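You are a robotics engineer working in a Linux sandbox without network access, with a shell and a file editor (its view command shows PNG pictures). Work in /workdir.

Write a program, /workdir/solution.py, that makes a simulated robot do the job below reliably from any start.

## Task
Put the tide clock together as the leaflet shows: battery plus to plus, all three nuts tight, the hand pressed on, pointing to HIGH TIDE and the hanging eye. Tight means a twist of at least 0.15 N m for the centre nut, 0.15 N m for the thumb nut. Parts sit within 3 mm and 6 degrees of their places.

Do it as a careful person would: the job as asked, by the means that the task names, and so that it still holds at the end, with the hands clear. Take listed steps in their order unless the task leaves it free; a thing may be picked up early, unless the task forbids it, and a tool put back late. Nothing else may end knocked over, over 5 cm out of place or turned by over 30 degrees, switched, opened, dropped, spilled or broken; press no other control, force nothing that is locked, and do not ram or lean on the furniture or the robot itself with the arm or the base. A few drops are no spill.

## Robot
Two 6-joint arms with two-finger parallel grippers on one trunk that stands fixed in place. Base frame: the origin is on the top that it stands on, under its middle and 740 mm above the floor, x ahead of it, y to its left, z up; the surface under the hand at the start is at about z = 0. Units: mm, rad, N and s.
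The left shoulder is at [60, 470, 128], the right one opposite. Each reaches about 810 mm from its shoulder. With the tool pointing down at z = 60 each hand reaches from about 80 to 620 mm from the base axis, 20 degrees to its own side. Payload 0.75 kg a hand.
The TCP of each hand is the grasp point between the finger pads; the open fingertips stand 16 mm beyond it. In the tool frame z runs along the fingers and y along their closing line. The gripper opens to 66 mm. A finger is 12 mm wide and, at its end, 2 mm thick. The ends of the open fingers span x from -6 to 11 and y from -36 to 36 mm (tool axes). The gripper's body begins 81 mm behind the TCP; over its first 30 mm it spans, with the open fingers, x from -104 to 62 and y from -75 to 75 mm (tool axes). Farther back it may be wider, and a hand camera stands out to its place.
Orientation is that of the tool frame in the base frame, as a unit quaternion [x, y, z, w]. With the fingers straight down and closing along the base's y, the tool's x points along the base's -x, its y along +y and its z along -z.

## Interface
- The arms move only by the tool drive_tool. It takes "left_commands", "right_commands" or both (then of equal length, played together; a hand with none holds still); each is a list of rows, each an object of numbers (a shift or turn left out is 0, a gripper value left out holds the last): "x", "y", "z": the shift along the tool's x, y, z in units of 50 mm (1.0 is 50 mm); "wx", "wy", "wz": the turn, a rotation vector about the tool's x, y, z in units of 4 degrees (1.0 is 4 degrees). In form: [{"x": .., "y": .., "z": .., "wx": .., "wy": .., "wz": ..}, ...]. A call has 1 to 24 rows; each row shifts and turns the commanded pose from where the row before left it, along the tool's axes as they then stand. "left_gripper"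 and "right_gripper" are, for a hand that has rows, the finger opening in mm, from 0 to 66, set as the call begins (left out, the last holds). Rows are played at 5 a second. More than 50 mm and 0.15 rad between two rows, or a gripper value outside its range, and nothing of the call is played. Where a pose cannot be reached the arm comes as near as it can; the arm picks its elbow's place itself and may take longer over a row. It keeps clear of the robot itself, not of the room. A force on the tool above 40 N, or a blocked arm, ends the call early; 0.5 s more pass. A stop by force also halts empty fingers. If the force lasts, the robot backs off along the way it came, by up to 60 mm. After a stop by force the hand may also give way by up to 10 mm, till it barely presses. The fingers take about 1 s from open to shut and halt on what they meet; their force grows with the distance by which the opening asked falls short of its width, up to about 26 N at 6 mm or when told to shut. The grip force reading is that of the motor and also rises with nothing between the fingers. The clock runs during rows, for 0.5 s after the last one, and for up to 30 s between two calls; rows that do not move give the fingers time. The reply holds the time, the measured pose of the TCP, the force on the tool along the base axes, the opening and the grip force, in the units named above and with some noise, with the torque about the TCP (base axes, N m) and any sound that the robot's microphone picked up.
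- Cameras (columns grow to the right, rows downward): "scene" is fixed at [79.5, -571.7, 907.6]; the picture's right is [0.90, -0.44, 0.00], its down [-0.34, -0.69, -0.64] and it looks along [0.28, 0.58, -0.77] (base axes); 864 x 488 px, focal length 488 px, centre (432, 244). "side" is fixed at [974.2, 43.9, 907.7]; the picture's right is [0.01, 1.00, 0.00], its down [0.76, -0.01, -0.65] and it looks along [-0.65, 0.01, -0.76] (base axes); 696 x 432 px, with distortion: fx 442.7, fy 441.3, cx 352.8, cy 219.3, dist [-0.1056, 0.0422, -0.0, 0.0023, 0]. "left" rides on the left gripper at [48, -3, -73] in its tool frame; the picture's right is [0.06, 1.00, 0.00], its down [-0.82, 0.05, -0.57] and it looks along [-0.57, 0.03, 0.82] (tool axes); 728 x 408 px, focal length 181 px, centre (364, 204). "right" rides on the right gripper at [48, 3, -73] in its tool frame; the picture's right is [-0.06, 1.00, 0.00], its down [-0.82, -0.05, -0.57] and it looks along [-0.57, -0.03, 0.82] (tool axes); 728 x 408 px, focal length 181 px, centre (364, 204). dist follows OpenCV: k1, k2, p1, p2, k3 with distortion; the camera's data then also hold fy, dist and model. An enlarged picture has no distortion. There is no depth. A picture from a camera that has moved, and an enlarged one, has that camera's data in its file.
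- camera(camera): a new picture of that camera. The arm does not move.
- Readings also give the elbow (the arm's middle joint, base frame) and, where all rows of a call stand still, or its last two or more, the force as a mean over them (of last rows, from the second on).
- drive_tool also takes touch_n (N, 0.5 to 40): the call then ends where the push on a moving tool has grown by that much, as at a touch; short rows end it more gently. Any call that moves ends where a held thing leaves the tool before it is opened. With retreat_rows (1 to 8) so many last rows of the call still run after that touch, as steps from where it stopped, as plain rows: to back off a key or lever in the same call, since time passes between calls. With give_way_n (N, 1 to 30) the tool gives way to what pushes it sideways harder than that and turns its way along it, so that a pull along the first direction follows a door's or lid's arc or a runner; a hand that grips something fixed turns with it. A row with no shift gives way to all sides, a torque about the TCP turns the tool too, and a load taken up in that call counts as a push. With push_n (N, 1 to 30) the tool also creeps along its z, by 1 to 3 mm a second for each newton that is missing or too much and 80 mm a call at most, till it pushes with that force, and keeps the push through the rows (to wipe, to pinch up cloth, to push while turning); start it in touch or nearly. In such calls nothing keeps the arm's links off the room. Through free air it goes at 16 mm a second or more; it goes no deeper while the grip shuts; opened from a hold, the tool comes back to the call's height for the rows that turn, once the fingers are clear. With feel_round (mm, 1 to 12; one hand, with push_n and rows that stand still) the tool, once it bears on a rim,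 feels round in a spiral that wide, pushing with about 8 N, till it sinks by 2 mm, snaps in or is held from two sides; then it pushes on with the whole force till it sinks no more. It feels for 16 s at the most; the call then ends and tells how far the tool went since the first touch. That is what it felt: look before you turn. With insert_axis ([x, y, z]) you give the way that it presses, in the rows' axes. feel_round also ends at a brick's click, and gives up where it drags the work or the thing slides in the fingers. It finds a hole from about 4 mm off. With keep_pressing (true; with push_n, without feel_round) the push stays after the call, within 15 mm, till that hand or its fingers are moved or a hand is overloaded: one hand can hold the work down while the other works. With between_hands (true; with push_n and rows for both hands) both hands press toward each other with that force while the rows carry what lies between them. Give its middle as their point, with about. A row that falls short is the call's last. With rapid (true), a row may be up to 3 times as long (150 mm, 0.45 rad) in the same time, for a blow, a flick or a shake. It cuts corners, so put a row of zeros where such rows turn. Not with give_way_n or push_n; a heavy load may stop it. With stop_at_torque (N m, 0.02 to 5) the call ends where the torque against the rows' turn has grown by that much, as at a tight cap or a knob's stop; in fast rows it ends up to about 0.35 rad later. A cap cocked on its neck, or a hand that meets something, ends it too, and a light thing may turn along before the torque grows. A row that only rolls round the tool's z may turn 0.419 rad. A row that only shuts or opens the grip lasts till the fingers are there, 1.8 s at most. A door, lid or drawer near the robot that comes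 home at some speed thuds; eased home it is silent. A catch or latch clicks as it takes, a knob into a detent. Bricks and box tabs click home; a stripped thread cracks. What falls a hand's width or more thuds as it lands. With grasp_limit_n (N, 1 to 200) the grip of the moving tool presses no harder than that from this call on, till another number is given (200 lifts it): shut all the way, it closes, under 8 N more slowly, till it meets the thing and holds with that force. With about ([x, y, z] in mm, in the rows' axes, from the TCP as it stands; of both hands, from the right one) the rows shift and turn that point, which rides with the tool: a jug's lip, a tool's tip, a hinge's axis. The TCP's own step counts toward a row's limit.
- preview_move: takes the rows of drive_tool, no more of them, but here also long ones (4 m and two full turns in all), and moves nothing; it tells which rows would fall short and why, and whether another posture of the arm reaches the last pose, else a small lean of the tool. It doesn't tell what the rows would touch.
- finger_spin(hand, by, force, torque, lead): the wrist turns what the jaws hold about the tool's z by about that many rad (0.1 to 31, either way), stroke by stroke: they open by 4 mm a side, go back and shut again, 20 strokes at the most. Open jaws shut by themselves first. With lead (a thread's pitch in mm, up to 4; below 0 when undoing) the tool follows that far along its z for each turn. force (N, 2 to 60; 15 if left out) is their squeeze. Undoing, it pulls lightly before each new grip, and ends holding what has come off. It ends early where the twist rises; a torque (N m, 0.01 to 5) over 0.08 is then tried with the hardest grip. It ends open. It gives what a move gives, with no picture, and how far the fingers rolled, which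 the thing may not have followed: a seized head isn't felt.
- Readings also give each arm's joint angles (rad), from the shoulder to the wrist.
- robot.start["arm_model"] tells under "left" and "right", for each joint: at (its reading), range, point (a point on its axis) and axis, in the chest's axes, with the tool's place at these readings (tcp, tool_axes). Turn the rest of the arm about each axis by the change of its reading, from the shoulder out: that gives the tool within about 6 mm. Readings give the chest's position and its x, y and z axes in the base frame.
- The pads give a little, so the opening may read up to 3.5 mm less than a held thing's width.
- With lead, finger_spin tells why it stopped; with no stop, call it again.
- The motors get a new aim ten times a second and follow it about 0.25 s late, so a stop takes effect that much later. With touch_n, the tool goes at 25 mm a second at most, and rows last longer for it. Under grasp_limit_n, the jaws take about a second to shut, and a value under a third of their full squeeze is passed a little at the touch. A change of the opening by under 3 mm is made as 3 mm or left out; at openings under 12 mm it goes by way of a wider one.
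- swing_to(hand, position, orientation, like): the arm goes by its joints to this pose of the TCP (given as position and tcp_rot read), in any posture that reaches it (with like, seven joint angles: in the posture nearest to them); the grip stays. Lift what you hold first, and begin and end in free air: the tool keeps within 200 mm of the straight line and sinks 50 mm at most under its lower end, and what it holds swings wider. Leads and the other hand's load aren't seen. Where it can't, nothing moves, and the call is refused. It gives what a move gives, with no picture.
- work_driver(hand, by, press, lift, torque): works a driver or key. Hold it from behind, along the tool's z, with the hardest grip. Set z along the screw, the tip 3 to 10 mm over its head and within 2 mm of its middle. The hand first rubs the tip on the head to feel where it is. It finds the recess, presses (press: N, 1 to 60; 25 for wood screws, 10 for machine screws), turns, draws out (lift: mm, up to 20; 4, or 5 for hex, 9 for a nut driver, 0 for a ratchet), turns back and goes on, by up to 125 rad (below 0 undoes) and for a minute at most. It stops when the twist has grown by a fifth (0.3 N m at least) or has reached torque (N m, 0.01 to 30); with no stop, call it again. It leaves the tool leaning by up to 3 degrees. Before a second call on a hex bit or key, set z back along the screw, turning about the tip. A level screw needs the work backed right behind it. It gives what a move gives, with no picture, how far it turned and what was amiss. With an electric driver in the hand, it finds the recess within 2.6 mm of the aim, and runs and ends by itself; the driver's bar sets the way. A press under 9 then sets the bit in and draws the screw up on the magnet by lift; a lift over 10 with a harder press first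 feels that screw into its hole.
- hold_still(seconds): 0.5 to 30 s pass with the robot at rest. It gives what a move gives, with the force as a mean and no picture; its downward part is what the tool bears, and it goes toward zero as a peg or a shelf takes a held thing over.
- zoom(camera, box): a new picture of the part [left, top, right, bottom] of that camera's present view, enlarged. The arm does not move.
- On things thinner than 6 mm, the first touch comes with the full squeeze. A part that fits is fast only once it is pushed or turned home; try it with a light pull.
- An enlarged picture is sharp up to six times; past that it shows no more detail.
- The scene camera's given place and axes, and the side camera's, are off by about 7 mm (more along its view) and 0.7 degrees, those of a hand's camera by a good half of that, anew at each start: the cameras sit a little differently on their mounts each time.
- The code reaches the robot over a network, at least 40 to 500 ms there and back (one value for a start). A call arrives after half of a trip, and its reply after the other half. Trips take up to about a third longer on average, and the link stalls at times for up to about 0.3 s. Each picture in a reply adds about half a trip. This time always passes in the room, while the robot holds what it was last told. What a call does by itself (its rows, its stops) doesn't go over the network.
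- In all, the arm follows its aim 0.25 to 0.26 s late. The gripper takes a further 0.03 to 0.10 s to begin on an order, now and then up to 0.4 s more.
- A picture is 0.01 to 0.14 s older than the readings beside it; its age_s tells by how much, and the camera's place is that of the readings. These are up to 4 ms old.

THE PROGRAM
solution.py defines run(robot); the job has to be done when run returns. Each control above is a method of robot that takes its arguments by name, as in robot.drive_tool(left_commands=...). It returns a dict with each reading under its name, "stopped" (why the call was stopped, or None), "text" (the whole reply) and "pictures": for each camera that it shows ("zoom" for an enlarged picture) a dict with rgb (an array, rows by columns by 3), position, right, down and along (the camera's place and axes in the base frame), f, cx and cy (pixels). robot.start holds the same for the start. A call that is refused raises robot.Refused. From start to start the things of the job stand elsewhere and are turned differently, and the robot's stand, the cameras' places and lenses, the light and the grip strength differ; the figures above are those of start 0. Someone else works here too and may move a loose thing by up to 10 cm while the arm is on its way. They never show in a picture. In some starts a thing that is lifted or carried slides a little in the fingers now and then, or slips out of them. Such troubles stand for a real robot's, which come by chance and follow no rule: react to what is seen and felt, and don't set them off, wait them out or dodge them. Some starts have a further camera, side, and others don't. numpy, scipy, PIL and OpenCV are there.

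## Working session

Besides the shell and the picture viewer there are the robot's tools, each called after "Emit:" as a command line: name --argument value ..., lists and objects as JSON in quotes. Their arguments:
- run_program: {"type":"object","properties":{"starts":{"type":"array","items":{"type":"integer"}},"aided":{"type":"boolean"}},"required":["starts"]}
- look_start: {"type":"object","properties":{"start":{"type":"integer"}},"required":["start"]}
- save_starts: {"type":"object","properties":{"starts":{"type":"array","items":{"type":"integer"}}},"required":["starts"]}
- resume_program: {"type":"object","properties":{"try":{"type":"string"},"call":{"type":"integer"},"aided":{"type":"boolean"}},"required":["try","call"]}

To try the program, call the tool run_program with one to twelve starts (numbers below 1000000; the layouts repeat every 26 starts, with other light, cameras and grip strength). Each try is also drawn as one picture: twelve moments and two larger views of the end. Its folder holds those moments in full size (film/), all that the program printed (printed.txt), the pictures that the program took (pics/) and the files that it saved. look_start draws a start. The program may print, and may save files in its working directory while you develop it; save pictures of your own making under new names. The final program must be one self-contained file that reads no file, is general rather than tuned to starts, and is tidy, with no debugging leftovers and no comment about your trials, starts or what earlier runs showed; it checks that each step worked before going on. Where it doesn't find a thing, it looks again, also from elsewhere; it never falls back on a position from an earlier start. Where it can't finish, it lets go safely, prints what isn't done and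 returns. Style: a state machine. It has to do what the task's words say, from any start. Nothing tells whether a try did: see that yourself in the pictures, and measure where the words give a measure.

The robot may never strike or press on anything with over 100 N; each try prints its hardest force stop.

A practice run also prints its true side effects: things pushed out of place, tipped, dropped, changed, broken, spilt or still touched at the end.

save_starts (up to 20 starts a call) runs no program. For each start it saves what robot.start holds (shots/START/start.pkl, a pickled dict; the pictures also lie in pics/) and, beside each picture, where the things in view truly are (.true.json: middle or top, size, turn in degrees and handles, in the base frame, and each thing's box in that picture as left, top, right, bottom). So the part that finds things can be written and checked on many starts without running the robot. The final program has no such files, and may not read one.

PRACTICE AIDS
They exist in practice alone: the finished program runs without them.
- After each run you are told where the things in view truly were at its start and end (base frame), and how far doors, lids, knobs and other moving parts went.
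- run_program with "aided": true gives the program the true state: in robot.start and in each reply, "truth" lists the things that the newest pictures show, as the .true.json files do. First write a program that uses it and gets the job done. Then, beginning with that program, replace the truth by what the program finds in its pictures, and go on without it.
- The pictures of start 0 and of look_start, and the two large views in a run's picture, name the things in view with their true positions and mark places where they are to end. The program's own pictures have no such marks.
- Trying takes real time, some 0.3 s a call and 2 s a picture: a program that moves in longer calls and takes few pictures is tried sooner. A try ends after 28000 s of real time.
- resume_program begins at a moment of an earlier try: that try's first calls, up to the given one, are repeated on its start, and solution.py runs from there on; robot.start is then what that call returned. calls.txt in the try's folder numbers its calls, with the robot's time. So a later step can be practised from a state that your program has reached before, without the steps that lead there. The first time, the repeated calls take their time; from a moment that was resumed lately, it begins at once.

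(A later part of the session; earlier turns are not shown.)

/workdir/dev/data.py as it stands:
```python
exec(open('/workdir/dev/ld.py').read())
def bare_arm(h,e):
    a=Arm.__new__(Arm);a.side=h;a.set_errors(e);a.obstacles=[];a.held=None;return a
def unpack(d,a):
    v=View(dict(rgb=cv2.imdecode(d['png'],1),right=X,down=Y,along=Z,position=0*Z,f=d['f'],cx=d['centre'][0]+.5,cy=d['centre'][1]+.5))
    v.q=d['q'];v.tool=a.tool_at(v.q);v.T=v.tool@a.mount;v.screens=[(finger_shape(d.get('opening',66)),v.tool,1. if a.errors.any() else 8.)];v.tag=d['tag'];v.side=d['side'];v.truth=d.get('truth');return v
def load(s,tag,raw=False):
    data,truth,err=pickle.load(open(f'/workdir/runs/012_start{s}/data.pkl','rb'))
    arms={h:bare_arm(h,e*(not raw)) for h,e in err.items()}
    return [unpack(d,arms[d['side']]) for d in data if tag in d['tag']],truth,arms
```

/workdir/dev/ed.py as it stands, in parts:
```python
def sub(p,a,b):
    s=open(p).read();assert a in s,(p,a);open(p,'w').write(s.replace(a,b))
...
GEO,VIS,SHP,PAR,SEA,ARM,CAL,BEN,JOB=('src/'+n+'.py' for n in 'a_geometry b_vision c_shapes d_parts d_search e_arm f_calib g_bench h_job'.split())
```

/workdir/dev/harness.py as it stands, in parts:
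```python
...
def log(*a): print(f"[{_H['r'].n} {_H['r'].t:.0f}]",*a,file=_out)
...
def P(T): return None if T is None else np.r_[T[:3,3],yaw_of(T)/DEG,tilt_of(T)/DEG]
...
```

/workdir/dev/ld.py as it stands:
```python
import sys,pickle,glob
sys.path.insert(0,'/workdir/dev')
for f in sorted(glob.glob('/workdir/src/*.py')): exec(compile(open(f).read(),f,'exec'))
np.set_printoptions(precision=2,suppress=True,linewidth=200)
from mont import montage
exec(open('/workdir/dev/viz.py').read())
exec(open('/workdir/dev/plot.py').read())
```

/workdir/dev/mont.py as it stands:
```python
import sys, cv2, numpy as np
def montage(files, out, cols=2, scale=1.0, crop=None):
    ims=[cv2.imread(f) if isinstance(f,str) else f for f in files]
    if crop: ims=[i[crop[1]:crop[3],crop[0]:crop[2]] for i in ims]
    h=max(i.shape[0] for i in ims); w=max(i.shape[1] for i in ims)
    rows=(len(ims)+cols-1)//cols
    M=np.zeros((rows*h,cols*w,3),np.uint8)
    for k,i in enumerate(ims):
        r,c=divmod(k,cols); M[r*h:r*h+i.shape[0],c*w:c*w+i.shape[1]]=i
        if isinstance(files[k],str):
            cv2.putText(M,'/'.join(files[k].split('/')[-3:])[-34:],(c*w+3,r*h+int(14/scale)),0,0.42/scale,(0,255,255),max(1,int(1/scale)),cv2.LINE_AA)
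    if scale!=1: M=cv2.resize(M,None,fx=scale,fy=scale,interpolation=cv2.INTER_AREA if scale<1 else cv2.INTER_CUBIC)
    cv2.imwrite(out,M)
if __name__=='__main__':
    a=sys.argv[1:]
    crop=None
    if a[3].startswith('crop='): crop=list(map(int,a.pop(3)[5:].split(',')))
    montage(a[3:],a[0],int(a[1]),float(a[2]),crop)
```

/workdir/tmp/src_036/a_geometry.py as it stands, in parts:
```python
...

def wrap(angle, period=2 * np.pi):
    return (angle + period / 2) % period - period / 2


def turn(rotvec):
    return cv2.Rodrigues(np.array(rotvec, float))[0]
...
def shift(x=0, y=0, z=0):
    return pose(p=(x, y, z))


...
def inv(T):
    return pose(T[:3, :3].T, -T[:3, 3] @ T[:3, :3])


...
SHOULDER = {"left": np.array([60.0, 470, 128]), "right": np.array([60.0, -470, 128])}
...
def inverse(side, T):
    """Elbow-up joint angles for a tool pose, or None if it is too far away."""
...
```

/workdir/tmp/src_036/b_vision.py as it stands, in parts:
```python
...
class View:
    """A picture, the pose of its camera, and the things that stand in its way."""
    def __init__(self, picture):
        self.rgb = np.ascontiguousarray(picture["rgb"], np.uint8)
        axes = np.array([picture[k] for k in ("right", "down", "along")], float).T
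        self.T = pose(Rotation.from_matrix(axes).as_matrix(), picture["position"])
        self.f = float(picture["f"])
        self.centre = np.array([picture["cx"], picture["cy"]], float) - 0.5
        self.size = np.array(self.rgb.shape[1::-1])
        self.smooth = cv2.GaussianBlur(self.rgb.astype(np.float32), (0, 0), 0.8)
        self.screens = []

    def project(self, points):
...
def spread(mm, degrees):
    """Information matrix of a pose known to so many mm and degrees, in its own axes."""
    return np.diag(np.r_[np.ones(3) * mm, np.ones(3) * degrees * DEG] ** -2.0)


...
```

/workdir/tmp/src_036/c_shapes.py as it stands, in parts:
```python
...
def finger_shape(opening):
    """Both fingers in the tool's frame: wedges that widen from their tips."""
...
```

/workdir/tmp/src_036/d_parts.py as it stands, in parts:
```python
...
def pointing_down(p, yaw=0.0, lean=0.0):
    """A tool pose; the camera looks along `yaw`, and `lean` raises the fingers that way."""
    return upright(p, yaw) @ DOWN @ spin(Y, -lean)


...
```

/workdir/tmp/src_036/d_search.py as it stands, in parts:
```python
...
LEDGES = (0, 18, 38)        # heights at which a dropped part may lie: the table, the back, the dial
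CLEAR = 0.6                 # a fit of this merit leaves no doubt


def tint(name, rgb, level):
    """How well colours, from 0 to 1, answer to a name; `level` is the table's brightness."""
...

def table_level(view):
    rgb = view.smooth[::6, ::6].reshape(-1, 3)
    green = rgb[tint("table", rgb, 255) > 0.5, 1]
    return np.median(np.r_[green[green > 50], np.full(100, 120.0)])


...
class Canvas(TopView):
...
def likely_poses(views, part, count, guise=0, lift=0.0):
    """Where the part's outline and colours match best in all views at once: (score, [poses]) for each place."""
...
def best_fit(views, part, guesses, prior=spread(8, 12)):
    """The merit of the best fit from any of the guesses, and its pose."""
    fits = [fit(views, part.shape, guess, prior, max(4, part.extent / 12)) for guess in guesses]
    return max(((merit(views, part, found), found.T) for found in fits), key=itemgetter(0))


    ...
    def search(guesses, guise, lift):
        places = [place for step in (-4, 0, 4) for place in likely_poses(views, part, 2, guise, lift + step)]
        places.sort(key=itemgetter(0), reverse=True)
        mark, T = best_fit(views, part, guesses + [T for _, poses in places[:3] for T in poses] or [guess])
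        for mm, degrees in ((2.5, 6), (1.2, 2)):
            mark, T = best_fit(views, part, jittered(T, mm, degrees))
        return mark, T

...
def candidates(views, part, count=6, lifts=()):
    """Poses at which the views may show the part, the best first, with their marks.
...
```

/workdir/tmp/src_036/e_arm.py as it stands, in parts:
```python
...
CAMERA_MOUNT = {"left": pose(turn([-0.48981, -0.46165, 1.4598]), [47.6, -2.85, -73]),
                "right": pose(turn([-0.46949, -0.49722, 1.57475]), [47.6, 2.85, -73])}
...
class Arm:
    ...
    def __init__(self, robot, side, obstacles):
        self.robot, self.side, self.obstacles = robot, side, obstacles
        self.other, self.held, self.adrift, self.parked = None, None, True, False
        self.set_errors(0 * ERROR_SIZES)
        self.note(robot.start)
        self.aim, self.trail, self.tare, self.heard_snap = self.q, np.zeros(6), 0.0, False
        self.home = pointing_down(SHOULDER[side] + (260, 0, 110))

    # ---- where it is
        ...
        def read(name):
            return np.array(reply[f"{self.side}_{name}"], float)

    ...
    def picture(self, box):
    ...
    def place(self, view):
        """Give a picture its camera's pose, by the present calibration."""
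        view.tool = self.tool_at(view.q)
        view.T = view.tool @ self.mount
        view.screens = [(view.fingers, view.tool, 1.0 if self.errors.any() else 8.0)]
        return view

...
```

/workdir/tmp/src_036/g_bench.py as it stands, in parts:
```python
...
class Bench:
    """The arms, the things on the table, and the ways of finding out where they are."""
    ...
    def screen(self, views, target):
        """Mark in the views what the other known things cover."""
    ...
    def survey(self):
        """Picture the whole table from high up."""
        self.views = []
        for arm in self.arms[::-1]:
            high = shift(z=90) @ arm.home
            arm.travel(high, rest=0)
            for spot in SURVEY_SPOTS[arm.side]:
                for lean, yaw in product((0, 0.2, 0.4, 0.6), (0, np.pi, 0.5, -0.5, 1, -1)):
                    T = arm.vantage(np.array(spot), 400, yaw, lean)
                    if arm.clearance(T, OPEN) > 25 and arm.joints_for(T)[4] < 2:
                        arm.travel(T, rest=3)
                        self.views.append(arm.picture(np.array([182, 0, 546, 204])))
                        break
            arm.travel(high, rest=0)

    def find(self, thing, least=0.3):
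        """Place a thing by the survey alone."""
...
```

```bash
cd /workdir; cat mk.sh dev/harness.py dev/hooks.py | head -200; cat dev/off.py; ls runs/036_start13/pics | head -80; cat runs/036_start13/pics/007_zoom.json
```

```text
#!/bin/bash
# mk.sh [python lines appended]
cd /workdir; cat src/*.py dev/harness.py dev/hooks.py > solution.py; for a in "$@"; do if [ -f "$a" ]; then cat "$a"; else echo "$a"; fi >> solution.py; done; python3 -c "exec(open('solution.py').read()); make_parts()"


# ======================= dev harness =======================
import pickle as _pk,os as _os,time as _time,json as _json,sys as _sys,traceback as _tb,io as _io
np.set_printoptions(precision=2,suppress=True,linewidth=220);cv2.setNumThreads(1)
Shape.traced=[];Shape.__getstate__=lambda s:{**s.__dict__,"traced":[]}
_out=None;_H={}
def log(*a): print(f"[{_H['r'].n} {_H['r'].t:.0f}]",*a,file=_out)
D6=np.array([1,1,1,1/DEG,1/DEG,1/DEG])
def P(T): return None if T is None else np.r_[T[:3,3],yaw_of(T)/DEG,tilt_of(T)/DEG]
class _R:
    def __init__(s,r): s.r=r;s.start=r.start;s.Refused=r.Refused;s.n=0;s.t=0;s.truth=[];s.last=r.start
    def __getattr__(s,n):
        def f(**k):
            s.n+=1;r=getattr(s.r,n)(**k);s.t=r.get('t',s.t)
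            if r.get('truth'): s.truth=r['truth']
            if 'left_position' in r: s.last=r
            ex={a:b for a,b in r.items() if not a.startswith(('left_','right_','chest')) and a not in('t','text','pictures','truth') and b and 'joints allow' not in a and 'stops so' not in a and not a.startswith('stopped in')}
            if ex and n!='zoom': log('   <',n,str(ex).replace('; the commanded pose is now the measured one','').replace('tool went since the first touch','went'))
            return r
        return f
def truth(name): return [[round(x) for x in (*t['centre'],t.get('yaw'))] for t in _H['r'].truth if name in t['name'] and 'board' not in t['name']]
def _overlay(view,items):
    im=view.rgb[...,::-1].copy()
    for k,(shape,T) in enumerate(items):
        Q,_=shape.seen_from(apply(inv(T),view.T[:3,3]));Q=apply(T,Q)
        for u in view.project(Q[view.shows(Q)]): cv2.circle(im,(int(u[0]*16),int(u[1]*16)),9,[(0,255,0),(255,0,255)][k%2],-1,cv2.LINE_AA,4)
    return im
def snap(tag,views,items):
    _os.makedirs('o',exist_ok=True)
    for v in views: cv2.imwrite(f"o/{v.n:04d}_{tag.replace(' ','')}.jpg",_overlay(v,items),[1,92])
class _Pk(_pk.Pickler):
    def persistent_id(s,o):
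        if isinstance(o,_R): return ('robot',)
        if isinstance(o,type) and globals().get(o.__name__) is o and o.__module__==Job.__module__: return ('class',o.__name__)
        if isinstance(o,State): return ('state',o.name)
        if isinstance(o,View): return ('view',{k:v for k,v in o.__dict__.items() if k not in('rgb','smooth')})
class _Up(_pk.Unpickler):
    def persistent_load(s,i):
        if i[0]=='robot': return _H.get('r')
        if i[0]=='class': return globals()[i[1]]
        if i[0]=='state': return State.__members__.get(i[1],State.CHECK)
        v=View.__new__(View);v.__dict__=i[1];v.rgb=cv2.imread(v.file)[...,::-1].copy();v.smooth=cv2.GaussianBlur(v.rgb.astype(np.float32),(0,0),.8);return v
def dump(o,path):
    _os.makedirs(_os.path.dirname(path),exist_ok=True)
    with open(path,'wb') as f: _Pk(f).dump(o)
def undump(path): return _Up(open(path,'rb')).load()
def hook(owner,name,after=None,before=None):
    old=getattr(owner,name) if owner else globals()[name]
    def new(*a,**k):
        if before: before(*a,**k)
        r=old(*a,**k)
        if after: after(r,*a,**k)
        return r
    setattr(owner,name,new) if owner else globals().__setitem__(name,new)
def _pic(v,arm,box):
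    v.n=_H['r'].n;_os.makedirs('v',exist_ok=True);v.file=_os.path.abspath(f'v/{v.n:04d}.png');cv2.imwrite(v.file,v.rgb[...,::-1]);_H['views']=_H.get('views',[])[-1:]+[v]
def refresh(job):
    b=job.bench
    for old,new in zip([b.back,b.leaflet,*b.boards,*b.parts],[make_back(),make_leaflet(),make_board(),make_board(),*make_parts()]):
        keep={k:old.__dict__[k] for k in('T','in_hand','mounted','seat','fast','failed_grasps','as_taken','failed_twists') if k in old.__dict__};old.__class__=new.__class__;old.__dict__={**old.__dict__,**new.__dict__,**keep}
    for p in b.parts:
        if p.seat is not None: p.seat=pose(p.seat,p.seats[0][:3,3])
    b.back.shape.carry([(p.shape,p.seat) for p in b.parts if p.mounted])
    fresh=Job(_H['r'])
    for a,f in((job,fresh),(b,fresh.bench),*zip(b.arms,fresh.bench.arms)):
        for k,v in f.__dict__.items(): a.__dict__.setdefault(k,v)
RESUME=None;STOP=lambda job:False;EXPERIMENT=None
def run(robot):
    global _out
    _out=open('out.txt','w',1);r=_H['r']=_R(robot);hook(Arm,'picture',_pic);hooks()
    if RESUME:
        job=undump(RESUME);r.n=int(_os.path.basename(RESUME).split('_')[0]);refresh(job)
        for a in job.bench.arms: q=a.q;a.note(robot.start);log('resume dq',(a.q-q)*1e3)
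    else: job=Job(r)
    _H['job']=job
    try:
        if EXPERIMENT: EXPERIMENT(job)
        while job.state is not State.END:
            name=job.part.name.replace(' ','') if job.part else ''
            log('=====',job.state.name,name,f'cpu {_time.process_time():.0f}');dump(job,f'ck/{r.n}_{job.state.name}_{name}.pkl')
            if STOP(job): break
            job.step()
    except Exception:
        log(_tb.format_exc());print(_tb.format_exc()[-600:])
    print('calls',r.n,'t',round(r.t),job.state.name,job.part and job.part.name)
def hooks():
    J=lambda:_H['job']
    hook(None,'fit_errors',lambda r,arm,f,S,*a: len(S)>=9 and not dump((arm.side,f,S,r,arm.errors),f'd/calib_{arm.side}.pkl') and log('calib',arm.side,P(r),arm.errors/ERROR_SIZES))
    hook(None,'candidates',lambda r,v,p,*a,**k: log('cand',p.name,[(round(float(m),2),apply(T,p.face).round().tolist()) for m,T in r[:3]]))
    def rel(b,p,T): s=b.nearest_seat(p,T);return between(b.back.T@pose(p=s[:3,3]),T@pose(s.T))*D6
    def insp(T,b,p,g):
        V=_H['views'];log('inspect',p.name,P(T),'marks',np.array(_H['marks'][-2:]),truth(p.name),*(('off',rel(b,p,T),truth('back')) if T is not None and len(p.seats) and b.offset(p,T)[0]<15 else ()));snap('insp'+p.name,V,[(p.shape,g if T is None else T)]);dump((V,p.name,g,T),f"d/{V[0].n}_insp.pkl")
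    hook(None,'close_fit',lambda r,*a:_H.__setitem__('marks',_H.get('marks',[])[-5:]+[r[0]]))
    hook(Bench,'inspect',insp,lambda *a:_H.__setitem__('marks',[]))
    def gl(ok,b,arm,t,*a):
        V=_H['views'][-1:];f=fit(V,t.shape,t.T,spread(.1,.1),.5);log('glance',t.name,ok,round(f.share,2),f.count,*((apply(inv(b.back.T),t.T[:3,3]),truth(t.name),truth('dial'),truth('back')) if J().state.name=='SCREW' and t.is_nut else (between(_H['gT'],t.T)*D6,)));snap('gl'+t.name,V,[(t.shape,t.T)]);dump((V,t.name,_H['gT'],t.T),f"d/{V[0].n}_gl.pkl")
    hook(Bench,'glance',gl,lambda b,arm,t,*a:_H.__setitem__('gT',t.T))
    def bs(ok,b,arm):
        V=_H['views'][-1:];t=b.back;f=fit(V,t.shape,t.T,spread((1,1,.05),.003),2);log('stands',ok,round(f.share,2),f.count,between(_H['gT'],t.T)[:3],truth('back'));snap('stands',V,[(t.shape,t.T)]);dump((V,t.name,_H['gT'],t.T),f"d/{V[0].n}_bs.pkl")
    hook(Bench,'back_stands',bs,lambda b,arm:_H.__setitem__('gT',b.back.T))
    def guard(nm):
        old=getattr(Job,nm)
        def new(j):
            try: return old(j)
            except Exception as e:
                if not isinstance(e,Trouble): log('BUG',_tb.format_exc())
                raise
        setattr(Job,nm,new)
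    for s in State:
        if s is not State.END: guard(s.name.lower())
    def wl(ok,b,arm):
        V=_H['views'][-1:];p=arm.held;f=fit(V,p.shape,V[0].tool@p.in_hand,spread(.1,.1),.5);log('load',p.name,round(f.share,2),'change',between(_H['ih'],p.in_hand)*D6,'vs plan',between(np.eye(4),p.in_hand@J().plan.grasp.T)*D6,'w',arm.opening);snap('load'+p.name,V,[(p.shape,V[0].tool@p.in_hand)]);dump((V,p.name,_H['ih'],p.in_hand),f"d/{V[0].n}_load.pkl")
    hook(Bench,'watch_load',wl,lambda b,arm:_H.__setitem__('ih',arm.held.in_hand))
    hook(Arm,'descend',lambda r,a,T,*x,**k: log('descend',a.side,between(T@shift(z=16),a.tool@shift(z=16))*D6,'F',a.force))
    hook(Job,'plan_pick',lambda r,j: log('plan',j.part.name,'relay' if j.plan.seat is None else 'direct',round(float(j.plan.cost),2),j.plan.arm.side,'lean',round(j.plan.grasp.lean/DEG),j.plan.opening,P(j.plan.place)))
    def off(a):
        p=a.held;b=J().bench;return ('off',rel(b,p,a.tool@p.in_hand)) if p and J().plan.seat is not None else ('tip',apply(inv(b.back.T)@a.tool,(0,0,16)))
    _H['off']=off
    for nm in('bear','roll','twist'): hook(Arm,nm,lambda r,a,*x,nm=nm,**k: log(nm,*[round(float(v),2) for v in x if np.isscalar(v)],*off(a),'F',a.force,'Mz',a.torque[2],'lag',round((a.aim-a.q)[5]*1e3),'w',a.opening,r or ''))
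    hook(Arm,'sink',None,lambda a,T:log('  stage0',*off(a),a.force))
    hook(Arm,'grip',lambda r,a,o,*x,**k: log('grip',round(o),a.opening))
    hook(Arm,'drive',lambda r,a,*x,**k: _sys._getframe(2).f_code.co_name in('sink','bear') and log('  stage',_sys._getframe(2).f_code.co_name,*off(a),a.force))
    class T2(Trouble):
        def __init__(s,m): super().__init__(m[:90]);log('TROUBLE',m[:150])
    globals()['Trouble']=T2
exec(open('/workdir/dev/ld.py').read());exec(open('/workdir/dev/harness.py').read())
import time
def ck(run,pat):
    f=sorted(glob.glob(f'/workdir/runs/{run}/ck/*{pat}*.pkl'),key=lambda f:int(f.split('/')[-1].split('_')[0]))[-1]
    job=undump(f);b=job.bench
    for old,new in zip([b.back,b.leaflet,*b.boards,*b.parts],[make_back(),make_leaflet(),make_board(),make_board(),*make_parts()]):
        keep={k:old.__dict__[k] for k in('T','in_hand','mounted','seat','fast','failed_grasps','as_taken','failed_twists') if k in old.__dict__};old.__dict__={**old.__dict__,**new.__dict__,**keep}
    return job
def ckn(run,n):
    num=lambda f:int(f.split('/')[-1].split('_')[0]);j=undump(max((c for c in glob.glob(f'/workdir/runs/{run}/ck/*.pkl') if num(c)<=n),key=lambda c:(num(c),'PLAN' in c)));b=j.bench
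    for o,new in zip([b.back,b.leaflet,*b.boards,*b.parts],[make_back(),make_leaflet(),make_board(),make_board(),*make_parts()]):
        o.__dict__={**new.__dict__,**{x:o.__dict__[x] for x in('T','in_hand','mounted','seat','fast')}}
    b.back.shape.carry([(p.shape,p.seat) for p in b.parts if p.mounted]);return j
000_left.json
000_left.png
000_right.json
000_right.png
000_scene.json
000_scene.png
000_side.json
000_side.png
007_zoom.json
007_zoom.png
009_zoom.json
009_zoom.png
011_zoom.json
011_zoom.png
019_zoom.json
019_zoom.png
023_zoom.json
023_zoom.png
025_zoom.json
025_zoom.png
028_zoom.json
028_zoom.png
030_zoom.json
030_zoom.png
034_zoom.json
034_zoom.png
042_zoom.json
042_zoom.png
044_zoom.json
044_zoom.png
046_zoom.json
046_zoom.png
054_zoom.json
054_zoom.png
058_zoom.json
058_zoom.png
060_zoom.json
060_zoom.png
063_zoom.json
063_zoom.png
065_zoom.json
065_zoom.png
069_zoom.json
069_zoom.png
077_zoom.json
077_zoom.png
079_zoom.json
079_zoom.png
081_zoom.json
081_zoom.png
089_zoom.json
089_zoom.png
093_zoom.json
093_zoom.png
095_zoom.json
095_zoom.png
098_zoom.json
098_zoom.png
100_zoom.json
100_zoom.png
104_zoom.json
104_zoom.png
{"position": [337.7, -226.5, 378.6], "right": [0.0596, 0.9978, 0.0284], "down": [0.6736, -0.0613, 0.7366], "along": [0.7367, -0.0248, -0.6758], "f": 361.5, "cx": 364.0, "cy": 408.0, "age_s": 0.018}
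```

```bash
cd /workdir; cat dev/ld.py; cat dev/ed.py; cat dev/t_chart.py; python3 dev/mont.py tmp/m.png 3 0.6 runs/036_start13/pics/0{07,09,11,19,23,25,28,30,34}_zoom.png
```

```text
import sys,pickle,glob
sys.path.insert(0,'/workdir/dev')
for f in sorted(glob.glob('/workdir/src/*.py')): exec(compile(open(f).read(),f,'exec'))
np.set_printoptions(precision=2,suppress=True,linewidth=200)
from mont import montage
exec(open('/workdir/dev/viz.py').read())
exec(open('/workdir/dev/plot.py').read())
def sub(p,a,b):
    s=open(p).read();assert a in s,(p,a);open(p,'w').write(s.replace(a,b))
def cut(p,a,b,new):
    s=open(p).read();i=s.index(a);j=s.index(b,i) if b else len(s);open(p,'w').write(s[:i]+new+s[j:])
GEO,VIS,SHP,PAR,SEA,ARM,CAL,BEN,JOB=('src/'+n+'.py' for n in 'a_geometry b_vision c_shapes d_parts d_search e_arm f_calib g_bench h_job'.split())
exec(open('/workdir/dev/off.py').read());exec(open('/workdir/dev/data.py').read().split('\n',1)[1])
class Rb: start=pickle.load(open(glob.glob('/workdir/shots/*/start.pkl')[0],'rb'))
def bench(s):
    V,tr,arms=load(s,'survey');b=Bench(Rb)
    for a in b.arms: a.set_errors(arms[a.side].errors)
    for v in V: v.arm=b.arms[v.side=='right'];v.fingers=finger_shape(66)
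    b.views=V;b.find_fixture(b.back,.25);b.chart();return b,tr
if __name__=='__main__':
  for s in map(int,sys.argv[1:]):
    b,tr=bench(s);out=[]
    def who(p,T): return ''.join({'c':'C','t':'T'}[k[0]] for k,t in tr.items() if 'nut' in k and norm(apply(T,p.face)[:2]-t['centre'][:2])<15)
    for p in b.parts[3],b.parts[6]:
        out.append(p.name[:4]+':'+','.join(f"{m:.2f}{who(p,T)}" for m,T in candidates(b.screen(b.views,p),p,12)[:6]))
    print(s,*out,[who(p,p.T) if p.T is not None else None for p in b.parts if p.is_nut],[None if p.T is None else round(min(norm(p.spot[:2]-t['centre'][:2]) for k,t in tr.items() if p.name in k)) for p in b.parts if not p.is_nut])
```

View /workdir/tmp/m.png

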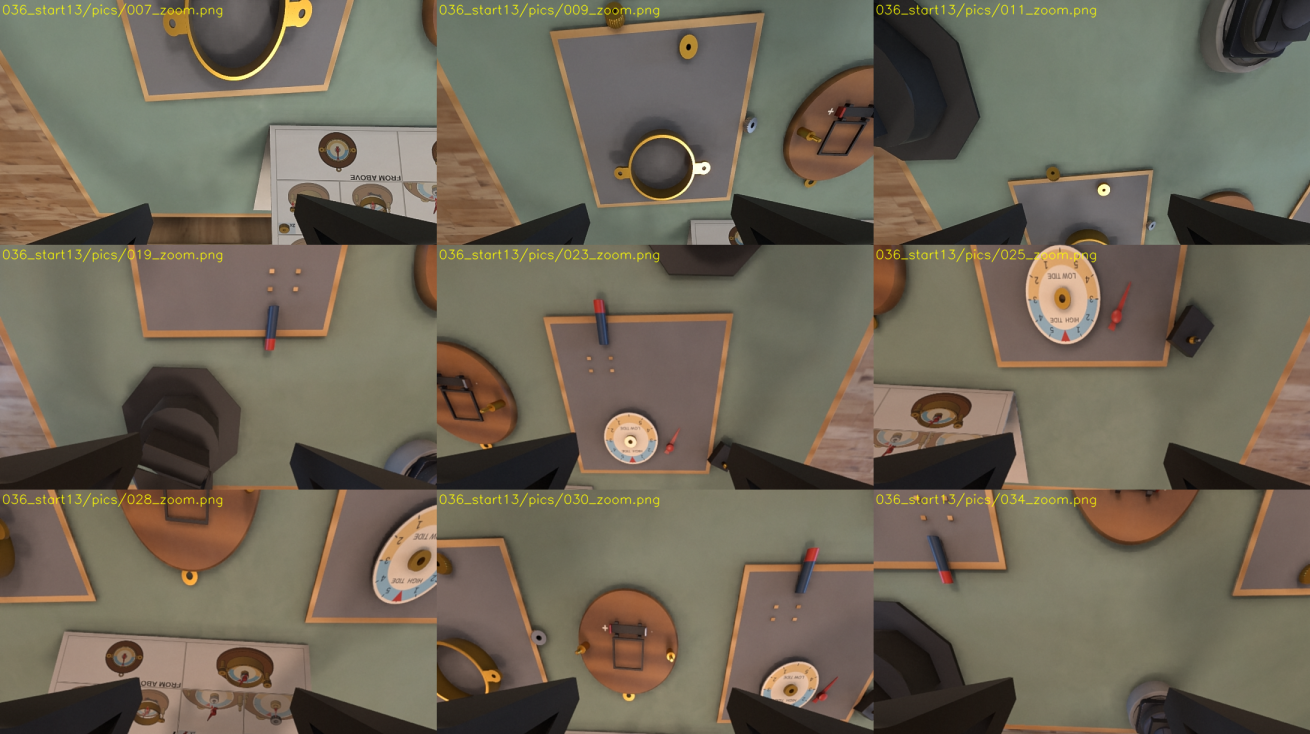

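```bash
cd /workdir; cat > dev/clean.py <<'E'
exec(open('/workdir/dev/off.py').read())
import json
class Rb: start=pickle.load(open(glob.glob('/workdir/shots/*/start.pkl')[0],'rb'))
def cview(b,f,opening=66):
    d=json.load(open(f[:-4]+'.json'));d['rgb']=cv2.imread(f)[...,::-1];v=View(d)
    best=None
    for a in b.arms:
        q=inverse(a.side,v.T@inv(CAMERA_MOUNT[a.side]))
    return v
def survey_views(b,run):
    calls=open(f'/workdir/runs/{run}/calls.txt').read().split('\n')
    V=[]
    for f in sorted(glob.glob(f'/workdir/runs/{run}/pics/*_zoom.png'),key=lambda f:int(f.split('/')[-1].split('_')[0]))[:9]:
        d=json.load(open(f[:-4]+'.json'));d['rgb']=cv2.imread(f)[...,::-1];v=View(d)
        v.arm=b.arms[len(V)<3];v.q=inverse(v.arm.side,v.T@inv(CAMERA_MOUNT[v.arm.side]));v.fingers=finger_shape(66);v.file=f
        V.append(v.arm.place(v))
    return V
E
cat > dev/t_leaf.py <<'E'
exec(open('/workdir/dev/clean.py').read())
for run in sys.argv[1:]:
    b=Bench(Rb);b.views=V=survey_views(b,run)
    c=candidates(b.screen(V,b.leaflet),b.leaflet,6)
    casts=[]
    for v in V:
        rgb=v.smooth[::6,::6].reshape(-1,3);r,g,bb=np.log(rgb+8).T;red,yel=r-g,g-bb
        H,xe,ye=np.histogram2d(red[rgb[:,1]>60],yel[rgb[:,1]>60],bins=[np.arange(-.4,.4,.01)]*2);H=cv2.GaussianBlur(H,(0,0),1.5);i,j=np.unravel_index(H.argmax(),H.shape)
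        casts.append((xe[i]+.005,ye[j]+.005,table_level(v),tint('table',rgb,table_level(v)).mean()))
    casts=np.array(casts)
    print(run,[(round(float(m),2),P(T)[[0,1,3]].round().tolist()) for m,T in c[:3]],'R',np.median(casts[:3],0),'L',np.median(casts[3:],0))
E
head -12 runs/036_start13/calls.txt; python3 dev/t_leaf.py $(cd runs; ls -d 036_start*/ | tr -d /)
```

```text
1 1.0 s swing_to
2 2.2 s drive_tool
3 3.1 s swing_to
4 4.6 s drive_tool
5 7.4 s drive_tool
6 7.5 s zoom
7 9.6 s drive_tool
8 9.7 s zoom
9 12.2 s drive_tool
10 12.3 s zoom
11 14.7 s drive_tool
12 16.0 s drive_tool
036_start13 [(0.4, [167.0, -176.0, 1.0]), (0.38, [206.0, 444.0, 3.0]), (0.36, [163.0, -273.0, 1.0])] R [ -0.08   0.12 128.1    0.47] L [  0.03   0.18 119.76   0.36]
036_start14 [(0.89, [511.0, 105.0, 2.0]), (0.5, [207.0, -221.0, -5.0]), (0.46, [204.0, 488.0, -0.0])] R [ -0.06   0.18 117.     0.56] L [ -0.04   0.15 122.27   0.52]
036_start15 [(0.89, [495.0, 94.0, -2.0]), (0.57, [221.0, 430.0, -3.0]), (0.51, [226.0, 413.0, -3.0])] R [ -0.07   0.12 115.76   0.55] L [ -0.07   0.13 117.29   0.5 ]
036_start16 [(0.85, [506.0, 132.0, 5.0]), (0.58, [192.0, -202.0, 4.0]), (0.49, [202.0, 336.0, 8.0])] R [ -0.05   0.14 129.08   0.48] L [ -0.07   0.14 127.91   0.52]
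036_start17 [(0.88, [494.0, 85.0, 3.0]), (0.48, [204.0, 448.0, 2.0]), (0.48, [208.0, 329.0, 2.0])] R [-0.06  0.2  95.74  0.56] L [ -0.03   0.19 118.89   0.52]
036_start18 [(0.87, [495.0, 36.0, -2.0]), (0.63, [206.0, 352.0, -1.0]), (0.54, [187.0, 209.0, -1.0])] R [ -0.05   0.14 113.85   0.51] L [ -0.08   0.12 119.72   0.46]
036_start19 [(0.79, [504.0, 139.0, -1.0]), (0.51, [185.0, 453.0, 4.0]), (0.48, [195.0, -215.0, -1.0])] R [ -0.09   0.12 123.33   0.53] L [ -0.08   0.12 133.97   0.5 ]
036_start20 [(0.84, [487.0, 70.0, -2.0]), (0.6, [199.0, 384.0, -1.0]), (0.52, [186.0, -215.0, -3.0])] R [ -0.06   0.12 127.43   0.51] L [ -0.07   0.18 122.25   0.49]
036_start21 [(0.83, [502.0, 109.0, -0.0]), (0.55, [211.0, 461.0, -1.0]), (0.48, [206.0, 353.0, -1.0])] R [ -0.02   0.16 116.68   0.52] L [ -0.04   0.15 127.95   0.53]
036_start22 [(0.87, [499.0, 112.0, -1.0]), (0.43, [155.0, -86.0, 2.0]), (0.24, [205.0, 410.0, -0.0])] R [ -0.09   0.07 110.13   0.53] L [ -0.07   0.08 111.52   0.47]
036_start23 [(0.87, [498.0, 69.0, 1.0]), (0.55, [203.0, 409.0, 3.0]), (0.48, [207.0, 356.0, 3.0])] R [ -0.08   0.06 103.81   0.49] L [ -0.13   0.03 113.34   0.49]
036_start24 [(0.89, [491.0, 115.0, -9.0]), (0.48, [188.0, 302.0, -5.0]), (0.48, [218.0, -170.0, -2.0])] R [ -0.08   0.17 120.     0.54] L [ -0.07   0.15 119.67   0.51]
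```

```bash
cd /workdir; cat > dev/t_leaf2.py <<'E'
exec(open('/workdir/dev/clean.py').read())
run=sys.argv[1]
b=Bench(Rb);b.views=V=survey_views(b,run);L=b.leaflet;b.screen(V,L)
ims=[]
for v in V:
    r=likely_poses([v],L,4)
    print(v.file[-12:],[(round(float(s),3),P(ps[0])[[0,1,3]].round().tolist(),round(float(best_fit([v],L,ps,spread(4,8))[0]),2)) for s,ps in r])
    ims.append((255*tint('table',v.smooth,table_level(v))).astype(np.uint8))
cv2.imwrite('tmp/m.png',cv2.resize(np.vstack([np.hstack(ims[i:i+3]) for i in (0,3,6)]),None,fx=.5,fy=.5))
E
python3 dev/t_leaf2.py 036_start13; ls shots | wc -l
```

```text
007_zoom.png [(0.43, [482.0, -158.0, 6.0], 0.13), (0.327, [457.0, -113.0, -6.0], 0.24), (0.302, [495.0, -215.0, 8.0], 0.1), (0.245, [444.0, -202.0, -4.0], 0.08)]
009_zoom.png [(0.677, [166.0, -272.0, 2.0], 0.4), (0.637, [166.0, -183.0, -2.0], 0.4), (0.194, [166.0, -132.0, 0.0], 0.37), (0.186, [274.0, -265.0, 2.0], 0.1)]
011_zoom.png [(0.624, [166.0, -177.0, -2.0], 0.45), (0.409, [160.0, -227.0, 4.0], 0.37), (0.388, [154.0, -278.0, 4.0], 0.25), (0.384, [166.0, -126.0, -6.0], 0.13)]
019_zoom.png [(0.653, [217.0, 332.0, 2.0], 0.28), (0.568, [217.0, 396.0, 2.0], 0.41), (0.482, [211.0, 446.0, 2.0], 0.51), (0.172, [166.0, 326.0, -16.0], 0.15)]
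023_zoom.png [(0.592, [196.0, 386.0, 2.0], 0.36), (0.585, [202.0, 443.0, 2.0], 0.44), (0.356, [209.0, 336.0, 4.0], 0.36), (0.261, [215.0, 494.0, -10.0], 0.14)]
025_zoom.png [(0.126, [488.0, 323.0, 0.0], 0.12), (0.111, [456.0, 475.0, 2.0], 0.16), (0.097, [368.0, 437.0, -4.0], 0.08), (0.096, [387.0, 387.0, 4.0], 0.08)]
028_zoom.png [(0.275, [499.0, 80.0, -2.0], 0.26), (0.226, [499.0, 162.0, -6.0], 0.15), (0.172, [506.0, 257.0, -8.0], 0.12), (0.139, [499.0, -15.0, 8.0], 0.14)]
030_zoom.png [(0.288, [224.0, 153.0, 12.0], 0.2), (0.116, [205.0, 242.0, 2.0], 0.19), (0.103, [173.0, 159.0, 0.0], 0.03), (0.086, [199.0, 305.0, 0.0], 0.23)]
034_zoom.png [(0.293, [236.0, 146.0, 12.0], 0.18), (0.233, [217.0, 203.0, 8.0], 0.13), (0.12, [223.0, -19.0, -16.0], 0.14), (0.111, [135.0, 165.0, -10.0], 0.11)]
13
```

View /workdir/tmp/m.png

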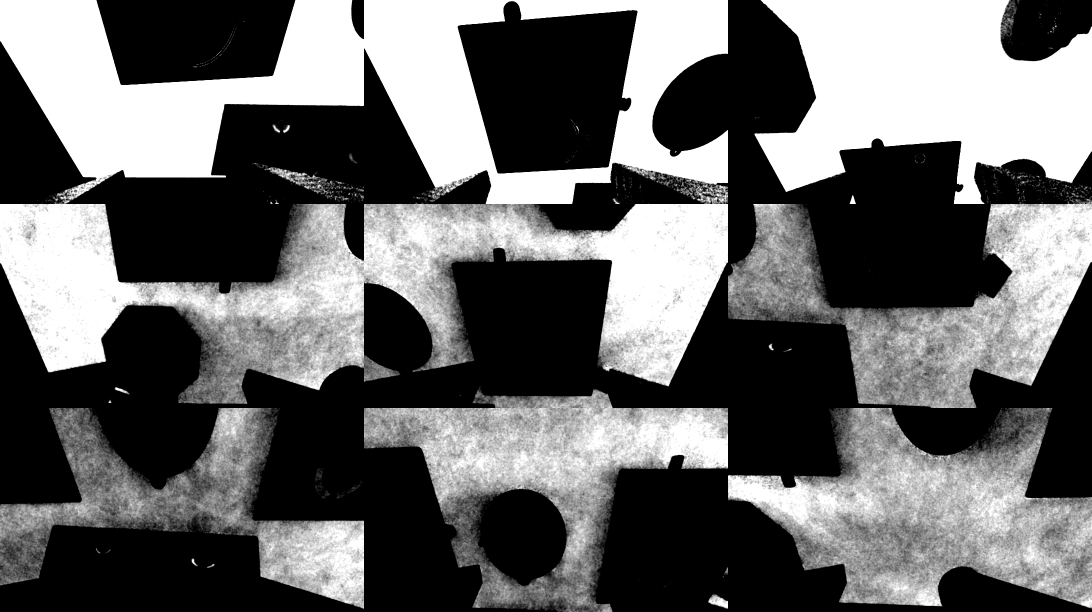

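Emit:
save_starts --starts '[1000,1001,1002,1003,1004,1005,1006,1007,1008,1009,1010,1011,1012,1014,1015,1016,1017,1018,1019,1020]'

```text
shots/1000: start.pkl, pics/000_scene.true.json, pics/000_right.true.json, pics/000_left.true.json, pics/000_side.true.json
shots/1001: start.pkl, pics/000_scene.true.json, pics/000_right.true.json, pics/000_left.true.json, pics/000_side.true.json
shots/1002: start.pkl, pics/000_scene.true.json, pics/000_right.true.json, pics/000_left.true.json, pics/000_side.true.json
shots/1003: start.pkl, pics/000_scene.true.json, pics/000_right.true.json, pics/000_left.true.json, pics/000_side.true.json
shots/1004: start.pkl, pics/000_scene.true.json, pics/000_right.true.json, pics/000_left.true.json, pics/000_side.true.json
shots/1005: start.pkl, pics/000_scene.true.json, pics/000_right.true.json, pics/000_left.true.json, pics/000_side.true.json
shots/1006: start.pkl, pics/000_scene.true.json, pics/000_right.true.json, pics/000_left.true.json, pics/000_side.true.json
shots/1007: start.pkl, pics/000_scene.true.json, pics/000_right.true.json, pics/000_left.true.json, pics/000_side.true.json
shots/1008: start.pkl, pics/000_scene.true.json, pics/000_right.true.json, pics/000_left.true.json, pics/000_side.true.json
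shots/1009: start.pkl, pics/000_scene.true.json, pics/000_right.true.json, pics/000_left.true.json, pics/000_side.true.json
shots/1010: start.pkl, pics/000_scene.true.json, pics/000_right.true.json, pics/000_left.true.json, pics/000_side.true.json
shots/1011: start.pkl, pics/000_scene.true.json, pics/000_right.true.json, pics/000_left.true.json, pics/000_side.true.json
shots/1012: start.pkl, pics/000_scene.true.json, pics/000_right.true.json, pics/000_left.true.json, pics/000_side.true.json
shots/1014: start.pkl, pics/000_scene.true.json, pics/000_right.true.json, pics/000_left.true.json, pics/000_side.true.json
shots/1015: start.pkl, pics/000_scene.true.json, pics/000_right.true.json, pics/000_left.true.json, pics/000_side.true.json
shots/1016: start.pkl, pics/000_scene.true.json, pics/000_right.true.json, pics/000_left.true.json, pics/000_side.true.json
shots/1017: start.pkl, pics/000_scene.true.json, pics/000_right.true.json, pics/000_left.true.json, pics/000_side.true.json
shots/1018: start.pkl, pics/000_scene.true.json, pics/000_right.true.json, pics/000_left.true.json, pics/000_side.true.json
shots/1019: start.pkl, pics/000_scene.true.json, pics/000_right.true.json, pics/000_left.true.json, pics/000_side.true.json
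shots/1020: start.pkl, pics/000_scene.true.json, pics/000_right.true.json, pics/000_left.true.json, pics/000_side.true.json
```

```bash
cd /workdir; cat > dev/s_cast.py <<'E'
import glob,cv2,numpy as np,re
np.set_printoptions(precision=2,suppress=True,linewidth=200)
seen={}
for f in glob.glob('/workdir/runs/*/pics/000_left.png')+glob.glob('/workdir/shots/*/pics/000_left.png'):
    m=re.search(r'start(\d+)|shots/(\d+)',f);s=int(m.group(1) or m.group(2))
    seen.setdefault(s,f)
rows=[]
for s,f in sorted(seen.items()):
    for k,side in enumerate(('left','right')):
        raw=cv2.imread(f.replace('left',side))
        if raw is None: continue
        raw=raw[...,::-1].astype(np.float32);im=cv2.GaussianBlur(raw,(0,0),.8)
        rgb=im[:204:3,182:546:3].reshape(-1,3);r,g,b=np.log(rgb+8).T
        m=(2*g-r-b>.08)&(rgb[:,1]>60)
        noise=np.median(np.abs(raw-im)[:204:3,182:546:3].reshape(-1,3)[m])
        rows.append((s,k,np.median((r-g)[m]),np.median((g-b)[m]),np.median((2*g-r-b)[m]),np.median(rgb[m,1]),m.mean(),noise))
R=np.array(rows);print(len(R));print(np.nanpercentile(R[:,2:],[0,2,10,50,90,98,100],axis=0))
for c,n in((2,'red'),(3,'yellow'),(4,'green'),(5,'level'),(7,'noise')):
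    o=np.argsort(R[:,c]);print(n,[(int(r[0]),int(r[1]),round(float(r[c]),2)) for r in R[np.r_[o[:5],o[-5:]]]])
E
python3 dev/s_cast.py
```

```text
210
[[ -0.19   0.01   0.13 105.7    0.32   0.36]
 [ -0.14   0.05   0.14 109.3    0.38   0.38]
 [ -0.1    0.08   0.16 116.64   0.45   0.42]
 [ -0.07   0.12   0.19 135.47   0.52   0.62]
 [ -0.03   0.18   0.23 158.61   0.58   1.02]
 [ -0.01   0.21   0.25 175.43   0.75   1.17]
 [  0.05   0.21   0.25 183.3    0.86   1.18]]
red [(1000, 1, -0.19), (1004, 1, -0.14), (81, 1, -0.14), (23, 0, -0.14), (1001, 0, -0.14), (31, 1, -0.01), (1007, 1, -0.0), (13, 0, 0.02), (52, 0, 0.04), (135, 1, 0.05)]
yellow [(23, 0, 0.01), (1000, 1, 0.02), (1012, 1, 0.04), (86, 0, 0.04), (132, 0, 0.04), (9, 1, 0.21), (58, 1, 0.21), (17, 1, 0.21), (4, 1, 0.21), (52, 0, 0.21)]
green [(1007, 1, 0.13), (1012, 0, 0.13), (135, 1, 0.13), (23, 1, 0.13), (1000, 0, 0.14), (17, 1, 0.25), (10, 0, 0.25), (1014, 1, 0.25), (9, 0, 0.25), (9, 1, 0.25)]
level [(26, 0, 105.7), (1011, 0, 106.58), (86, 0, 107.57), (18, 0, 109.19), (13, 0, 109.28), (1001, 1, 175.45), (59, 0, 177.53), (36, 1, 179.83), (1000, 0, 181.6), (133, 0, 183.3)]
noise [(1012, 0, 0.36), (141, 1, 0.36), (62, 1, 0.37), (78, 1, 0.37), (4, 0, 0.38), (1006, 1, 1.17), (105, 1, 1.17), (79, 1, 1.18), (82, 0, 1.18), (27, 1, 1.18)]
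```

```bash
cd /workdir; cat > tmp/e.py <<'E'
exec(open('dev/ed.py').read())
sub(GEO,'''def wrap(angle, period=2 * np.pi):
    return (angle + period / 2) % period - period / 2


''','')
sub(VIS,'''        self.smooth = cv2.GaussianBlur(self.rgb.astype(np.float32), (0, 0), 0.8)
        self.screens = []
''','''        self.smooth, self.screens = None, []

    def develop(self, gains):
        self.smooth = cv2.GaussianBlur(np.minimum(self.rgb * np.float32(gains), 255), (0, 0), 0.8)
''')
sub(SEA,'''CLEAR = 0.6                 # a fit of this merit leaves no doubt
''','''CLEAR = 0.6                 # a fit of this merit leaves no doubt
TABLE_GREEN = np.array([0.93, 1, 0.865])
''')
sub(SEA,'''def table_level(view):''','''def colour_gains(views):
    """The gains that undo a camera's colour cast, judged by the table's green."""
    rgb = np.concatenate([cv2.blur(view.rgb, (5, 5))[::6, ::6].reshape(-1, 3) for view in views]) + 1.0
    ratios = rgb / rgb[:, 1:2]
    gains = TABLE_GREEN / np.median(np.r_[ratios[(ratios.prod(1) < 0.92) & (rgb[:, 1] > 60)], [TABLE_GREEN]], axis=0)
    return gains / gains.min()


def table_level(view):''')
sub(ARM,'''        self.home = pointing_down(SHOULDER[side] + (260, 0, 110))
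''','''        self.home, self.gains = pointing_down(SHOULDER[side] + (260, 0, 110)), np.ones(3)
''')
sub(ARM,'''        """Give a picture its camera's pose, by the present calibration."""
''','''        """Give a picture its colours and its camera's pose, by the present calibration."""
        view.develop(self.gains)
''')
sub(BEN,'''            high = shift(z=90) @ arm.home
''','''            high, views = shift(z=90) @ arm.home, []
''')
sub(BEN,'''                        self.views.append(arm.picture(np.array([182, 0, 546, 204])))
                        break
''','''                        views.append(arm.picture(np.array([182, 0, 546, 204])))
                        break
            arm.gains = colour_gains(views)
            self.views += map(arm.place, views)
''')
E
python3 tmp/e.py
cat >> dev/audit.py <<'E'
E
sed -i '1i def wrap(angle, period=2 * 3.141592653589793): return (angle + period / 2) % period - period / 2' dev/audit.py
cat > dev/t_leaf.py <<'E'
exec(open('/workdir/dev/clean.py').read())
for run in sys.argv[1:]:
  for bal in (0,1):
    b=Bench(Rb);b.views=V=survey_views(b,run)
    if bal:
        for a in b.arms:
            a.gains=colour_gains([v for v in V if v.arm is a])
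        for v in V: v.arm.place(v)
    out=[]
    for p in [b.leaflet,b.back,b.boards[0],*[b.parts[i] for i in (5,1,2,4,0,3,6)]]:
        c=candidates(b.screen(V,p),p,6+6*p.is_nut)
        if c and not p.is_nut: p.T=c[0][1]
        out.append(p.name[:4]+':'+'/'.join(f'{100*m:.0f}' for m,T in c[:2+p.is_nut*2+(p.name=='board')]))
    print(run,bal,*out,*( [a.gains for a in b.arms] if bal else []),flush=True)
E
(python3 dev/t_leaf.py 036_start{13,23,17,21} 030_start135 > tmp/a.txt &  python3 dev/t_leaf.py 036_start{22,14,19} 030_start132 $(cd runs; ls -d *start52 | tail -1) > tmp/b.txt; wait); cat tmp/a.txt tmp/b.txt
```

```text
036_start13 0 leaf:40/38 back:69/16 boar:72/35/29 rim:5/5 move:67/25 dial:98 hand:96/47 batt:67/62 cent:49/44/36/35 thum:82/81/40/28
036_start13 1 leaf:82/47 back:73/27 boar:86/82/39 rim:92 move:86/24 dial:100 hand:95 batt:65/61 cent:92/68/24/21 thum:99/87/82/82 [1.   1.1  1.15] [1.04 1.02 1.  ]
036_start23 0 leaf:87/55 back:71/22 boar:79/74/58 rim:87 move:76/24 dial:93/88 hand:77/7 batt:82/76 cent:99/37/34/34 thum:99/93/92/58
036_start23 1 leaf:87/54 back:73/23 boar:79/75/59 rim:88 move:80/31 dial:100/95 hand:82/15 batt:82/46 cent:99/44/38/36 thum:99/93/92/62 [1.2  1.13 1.  ] [1.1  1.09 1.  ]
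036_start17 0 leaf:88/48 back:74/22 boar:89/84/32 rim:77 move:86 dial:95 hand:86/77 batt:71 cent:77/29/25/24 thum:99/98/82/81
036_start17 1 leaf:88/49 back:73/28 boar:89/84/31 rim:77 move:84 dial:94 hand:86 batt:72 cent:34/29/27/26 thum:99/98/83/66 [1.   1.05 1.11] [1.   1.01 1.09]
036_start21 0 leaf:83/55 back:73/30 boar:88/81/39 rim:82/68 move:85 dial:97 hand:87 batt:75 cent:44/37/36/33 thum:99/99/92/89
036_start21 1 leaf:83/57 back:72/30 boar:89/83/42 rim:82/68 move:85 dial:97 hand:87 batt:75 cent:44/38/36/34 thum:99/99/92/89 [1.   1.02 1.04] [1.   1.05 1.07]
030_start135 0 leaf:88/59 back:81/41 boar:88/42 rim:72/69 move:49 dial:88 hand:86/85 batt:82/22 cent:51/39/31/27 thum:94/89/86/80
030_start135 1 leaf:88/60 back:81/41 boar:89/82/42 rim:73/69 move:49 dial:88 hand:86/85 batt:82/22 cent:31/28/25/22 thum:94/89/89/82 [1.01 1.02 1.  ] [1.   1.13 1.2 ]
036_start22 0 leaf:87/43 back:69/27 boar:78/63/36 rim:74 move:73/20 dial:99 hand:84 batt:80 cent:98/31/31/26 thum:99/93/67/25
036_start22 1 leaf:87/25 back:70/27 boar:78/63/41 rim:74 move:74/35 dial:99 hand:85 batt:79 cent:99/31/31/27 thum:99/93/67/27 [1.07 1.06 1.  ] [1.12 1.08 1.  ]
036_start14 0 leaf:89/50 back:75/21 boar:89/82/40 rim:90 move:81/25 dial:99 hand:80 batt:76 cent:91/85/28/27 thum:99/98/91/59
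036_start14 1 leaf:89/51 back:75/28 boar:89/82/43 rim:90 move:81/23 dial:98 hand:81 batt:77 cent:90/85/28/27 thum:99/98/91/58 [1.   1.03 1.04] [1.   1.01 1.06]
036_start19 0 leaf:79/51 back:75/30 boar:88/82/44 rim:72/61 move:80 dial:99 hand:59 batt:79 cent:97/86/35/29 thum:99/97/91/90
036_start19 1 leaf:79/51 back:74/31 boar:88/82/44 rim:72/61 move:80 dial:99 hand:59 batt:79 cent:97/87/35/31 thum:99/99/92/91 [1.03 1.02 1.  ] [1.05 1.02 1.  ]
030_start132 0 leaf:83/56 back:72/32 boar:85/84/71 rim:90 move:52/34 dial:98/97 hand:85 batt:79 cent:91/33/31/31 thum:93/78/78/55
030_start132 1 leaf:79/55 back:72/32 boar:85/84/72 rim:90 move:90/35 dial:98/98 hand:86 batt:79 cent:92/35/33/30 thum:85/79/56/38 [1.11 1.09 1.  ] [1.02 1.03 1.  ]
027_start52 0 leaf:44/40 back:73/19 boar:45/23/18 rim:8/3 move:69/16 dial:87 hand:82 batt:62 cent:43/43/34/33 thum:95/76/69/61
027_start52 1 leaf:87/48 back:69/17 boar:83/80/40 rim:85 move:72/11 dial:96 hand:84 batt:71 cent:84/34/20/19 thum:97/95/87/67 [1.   1.12 1.23] [1.   1.01 1.05]
```

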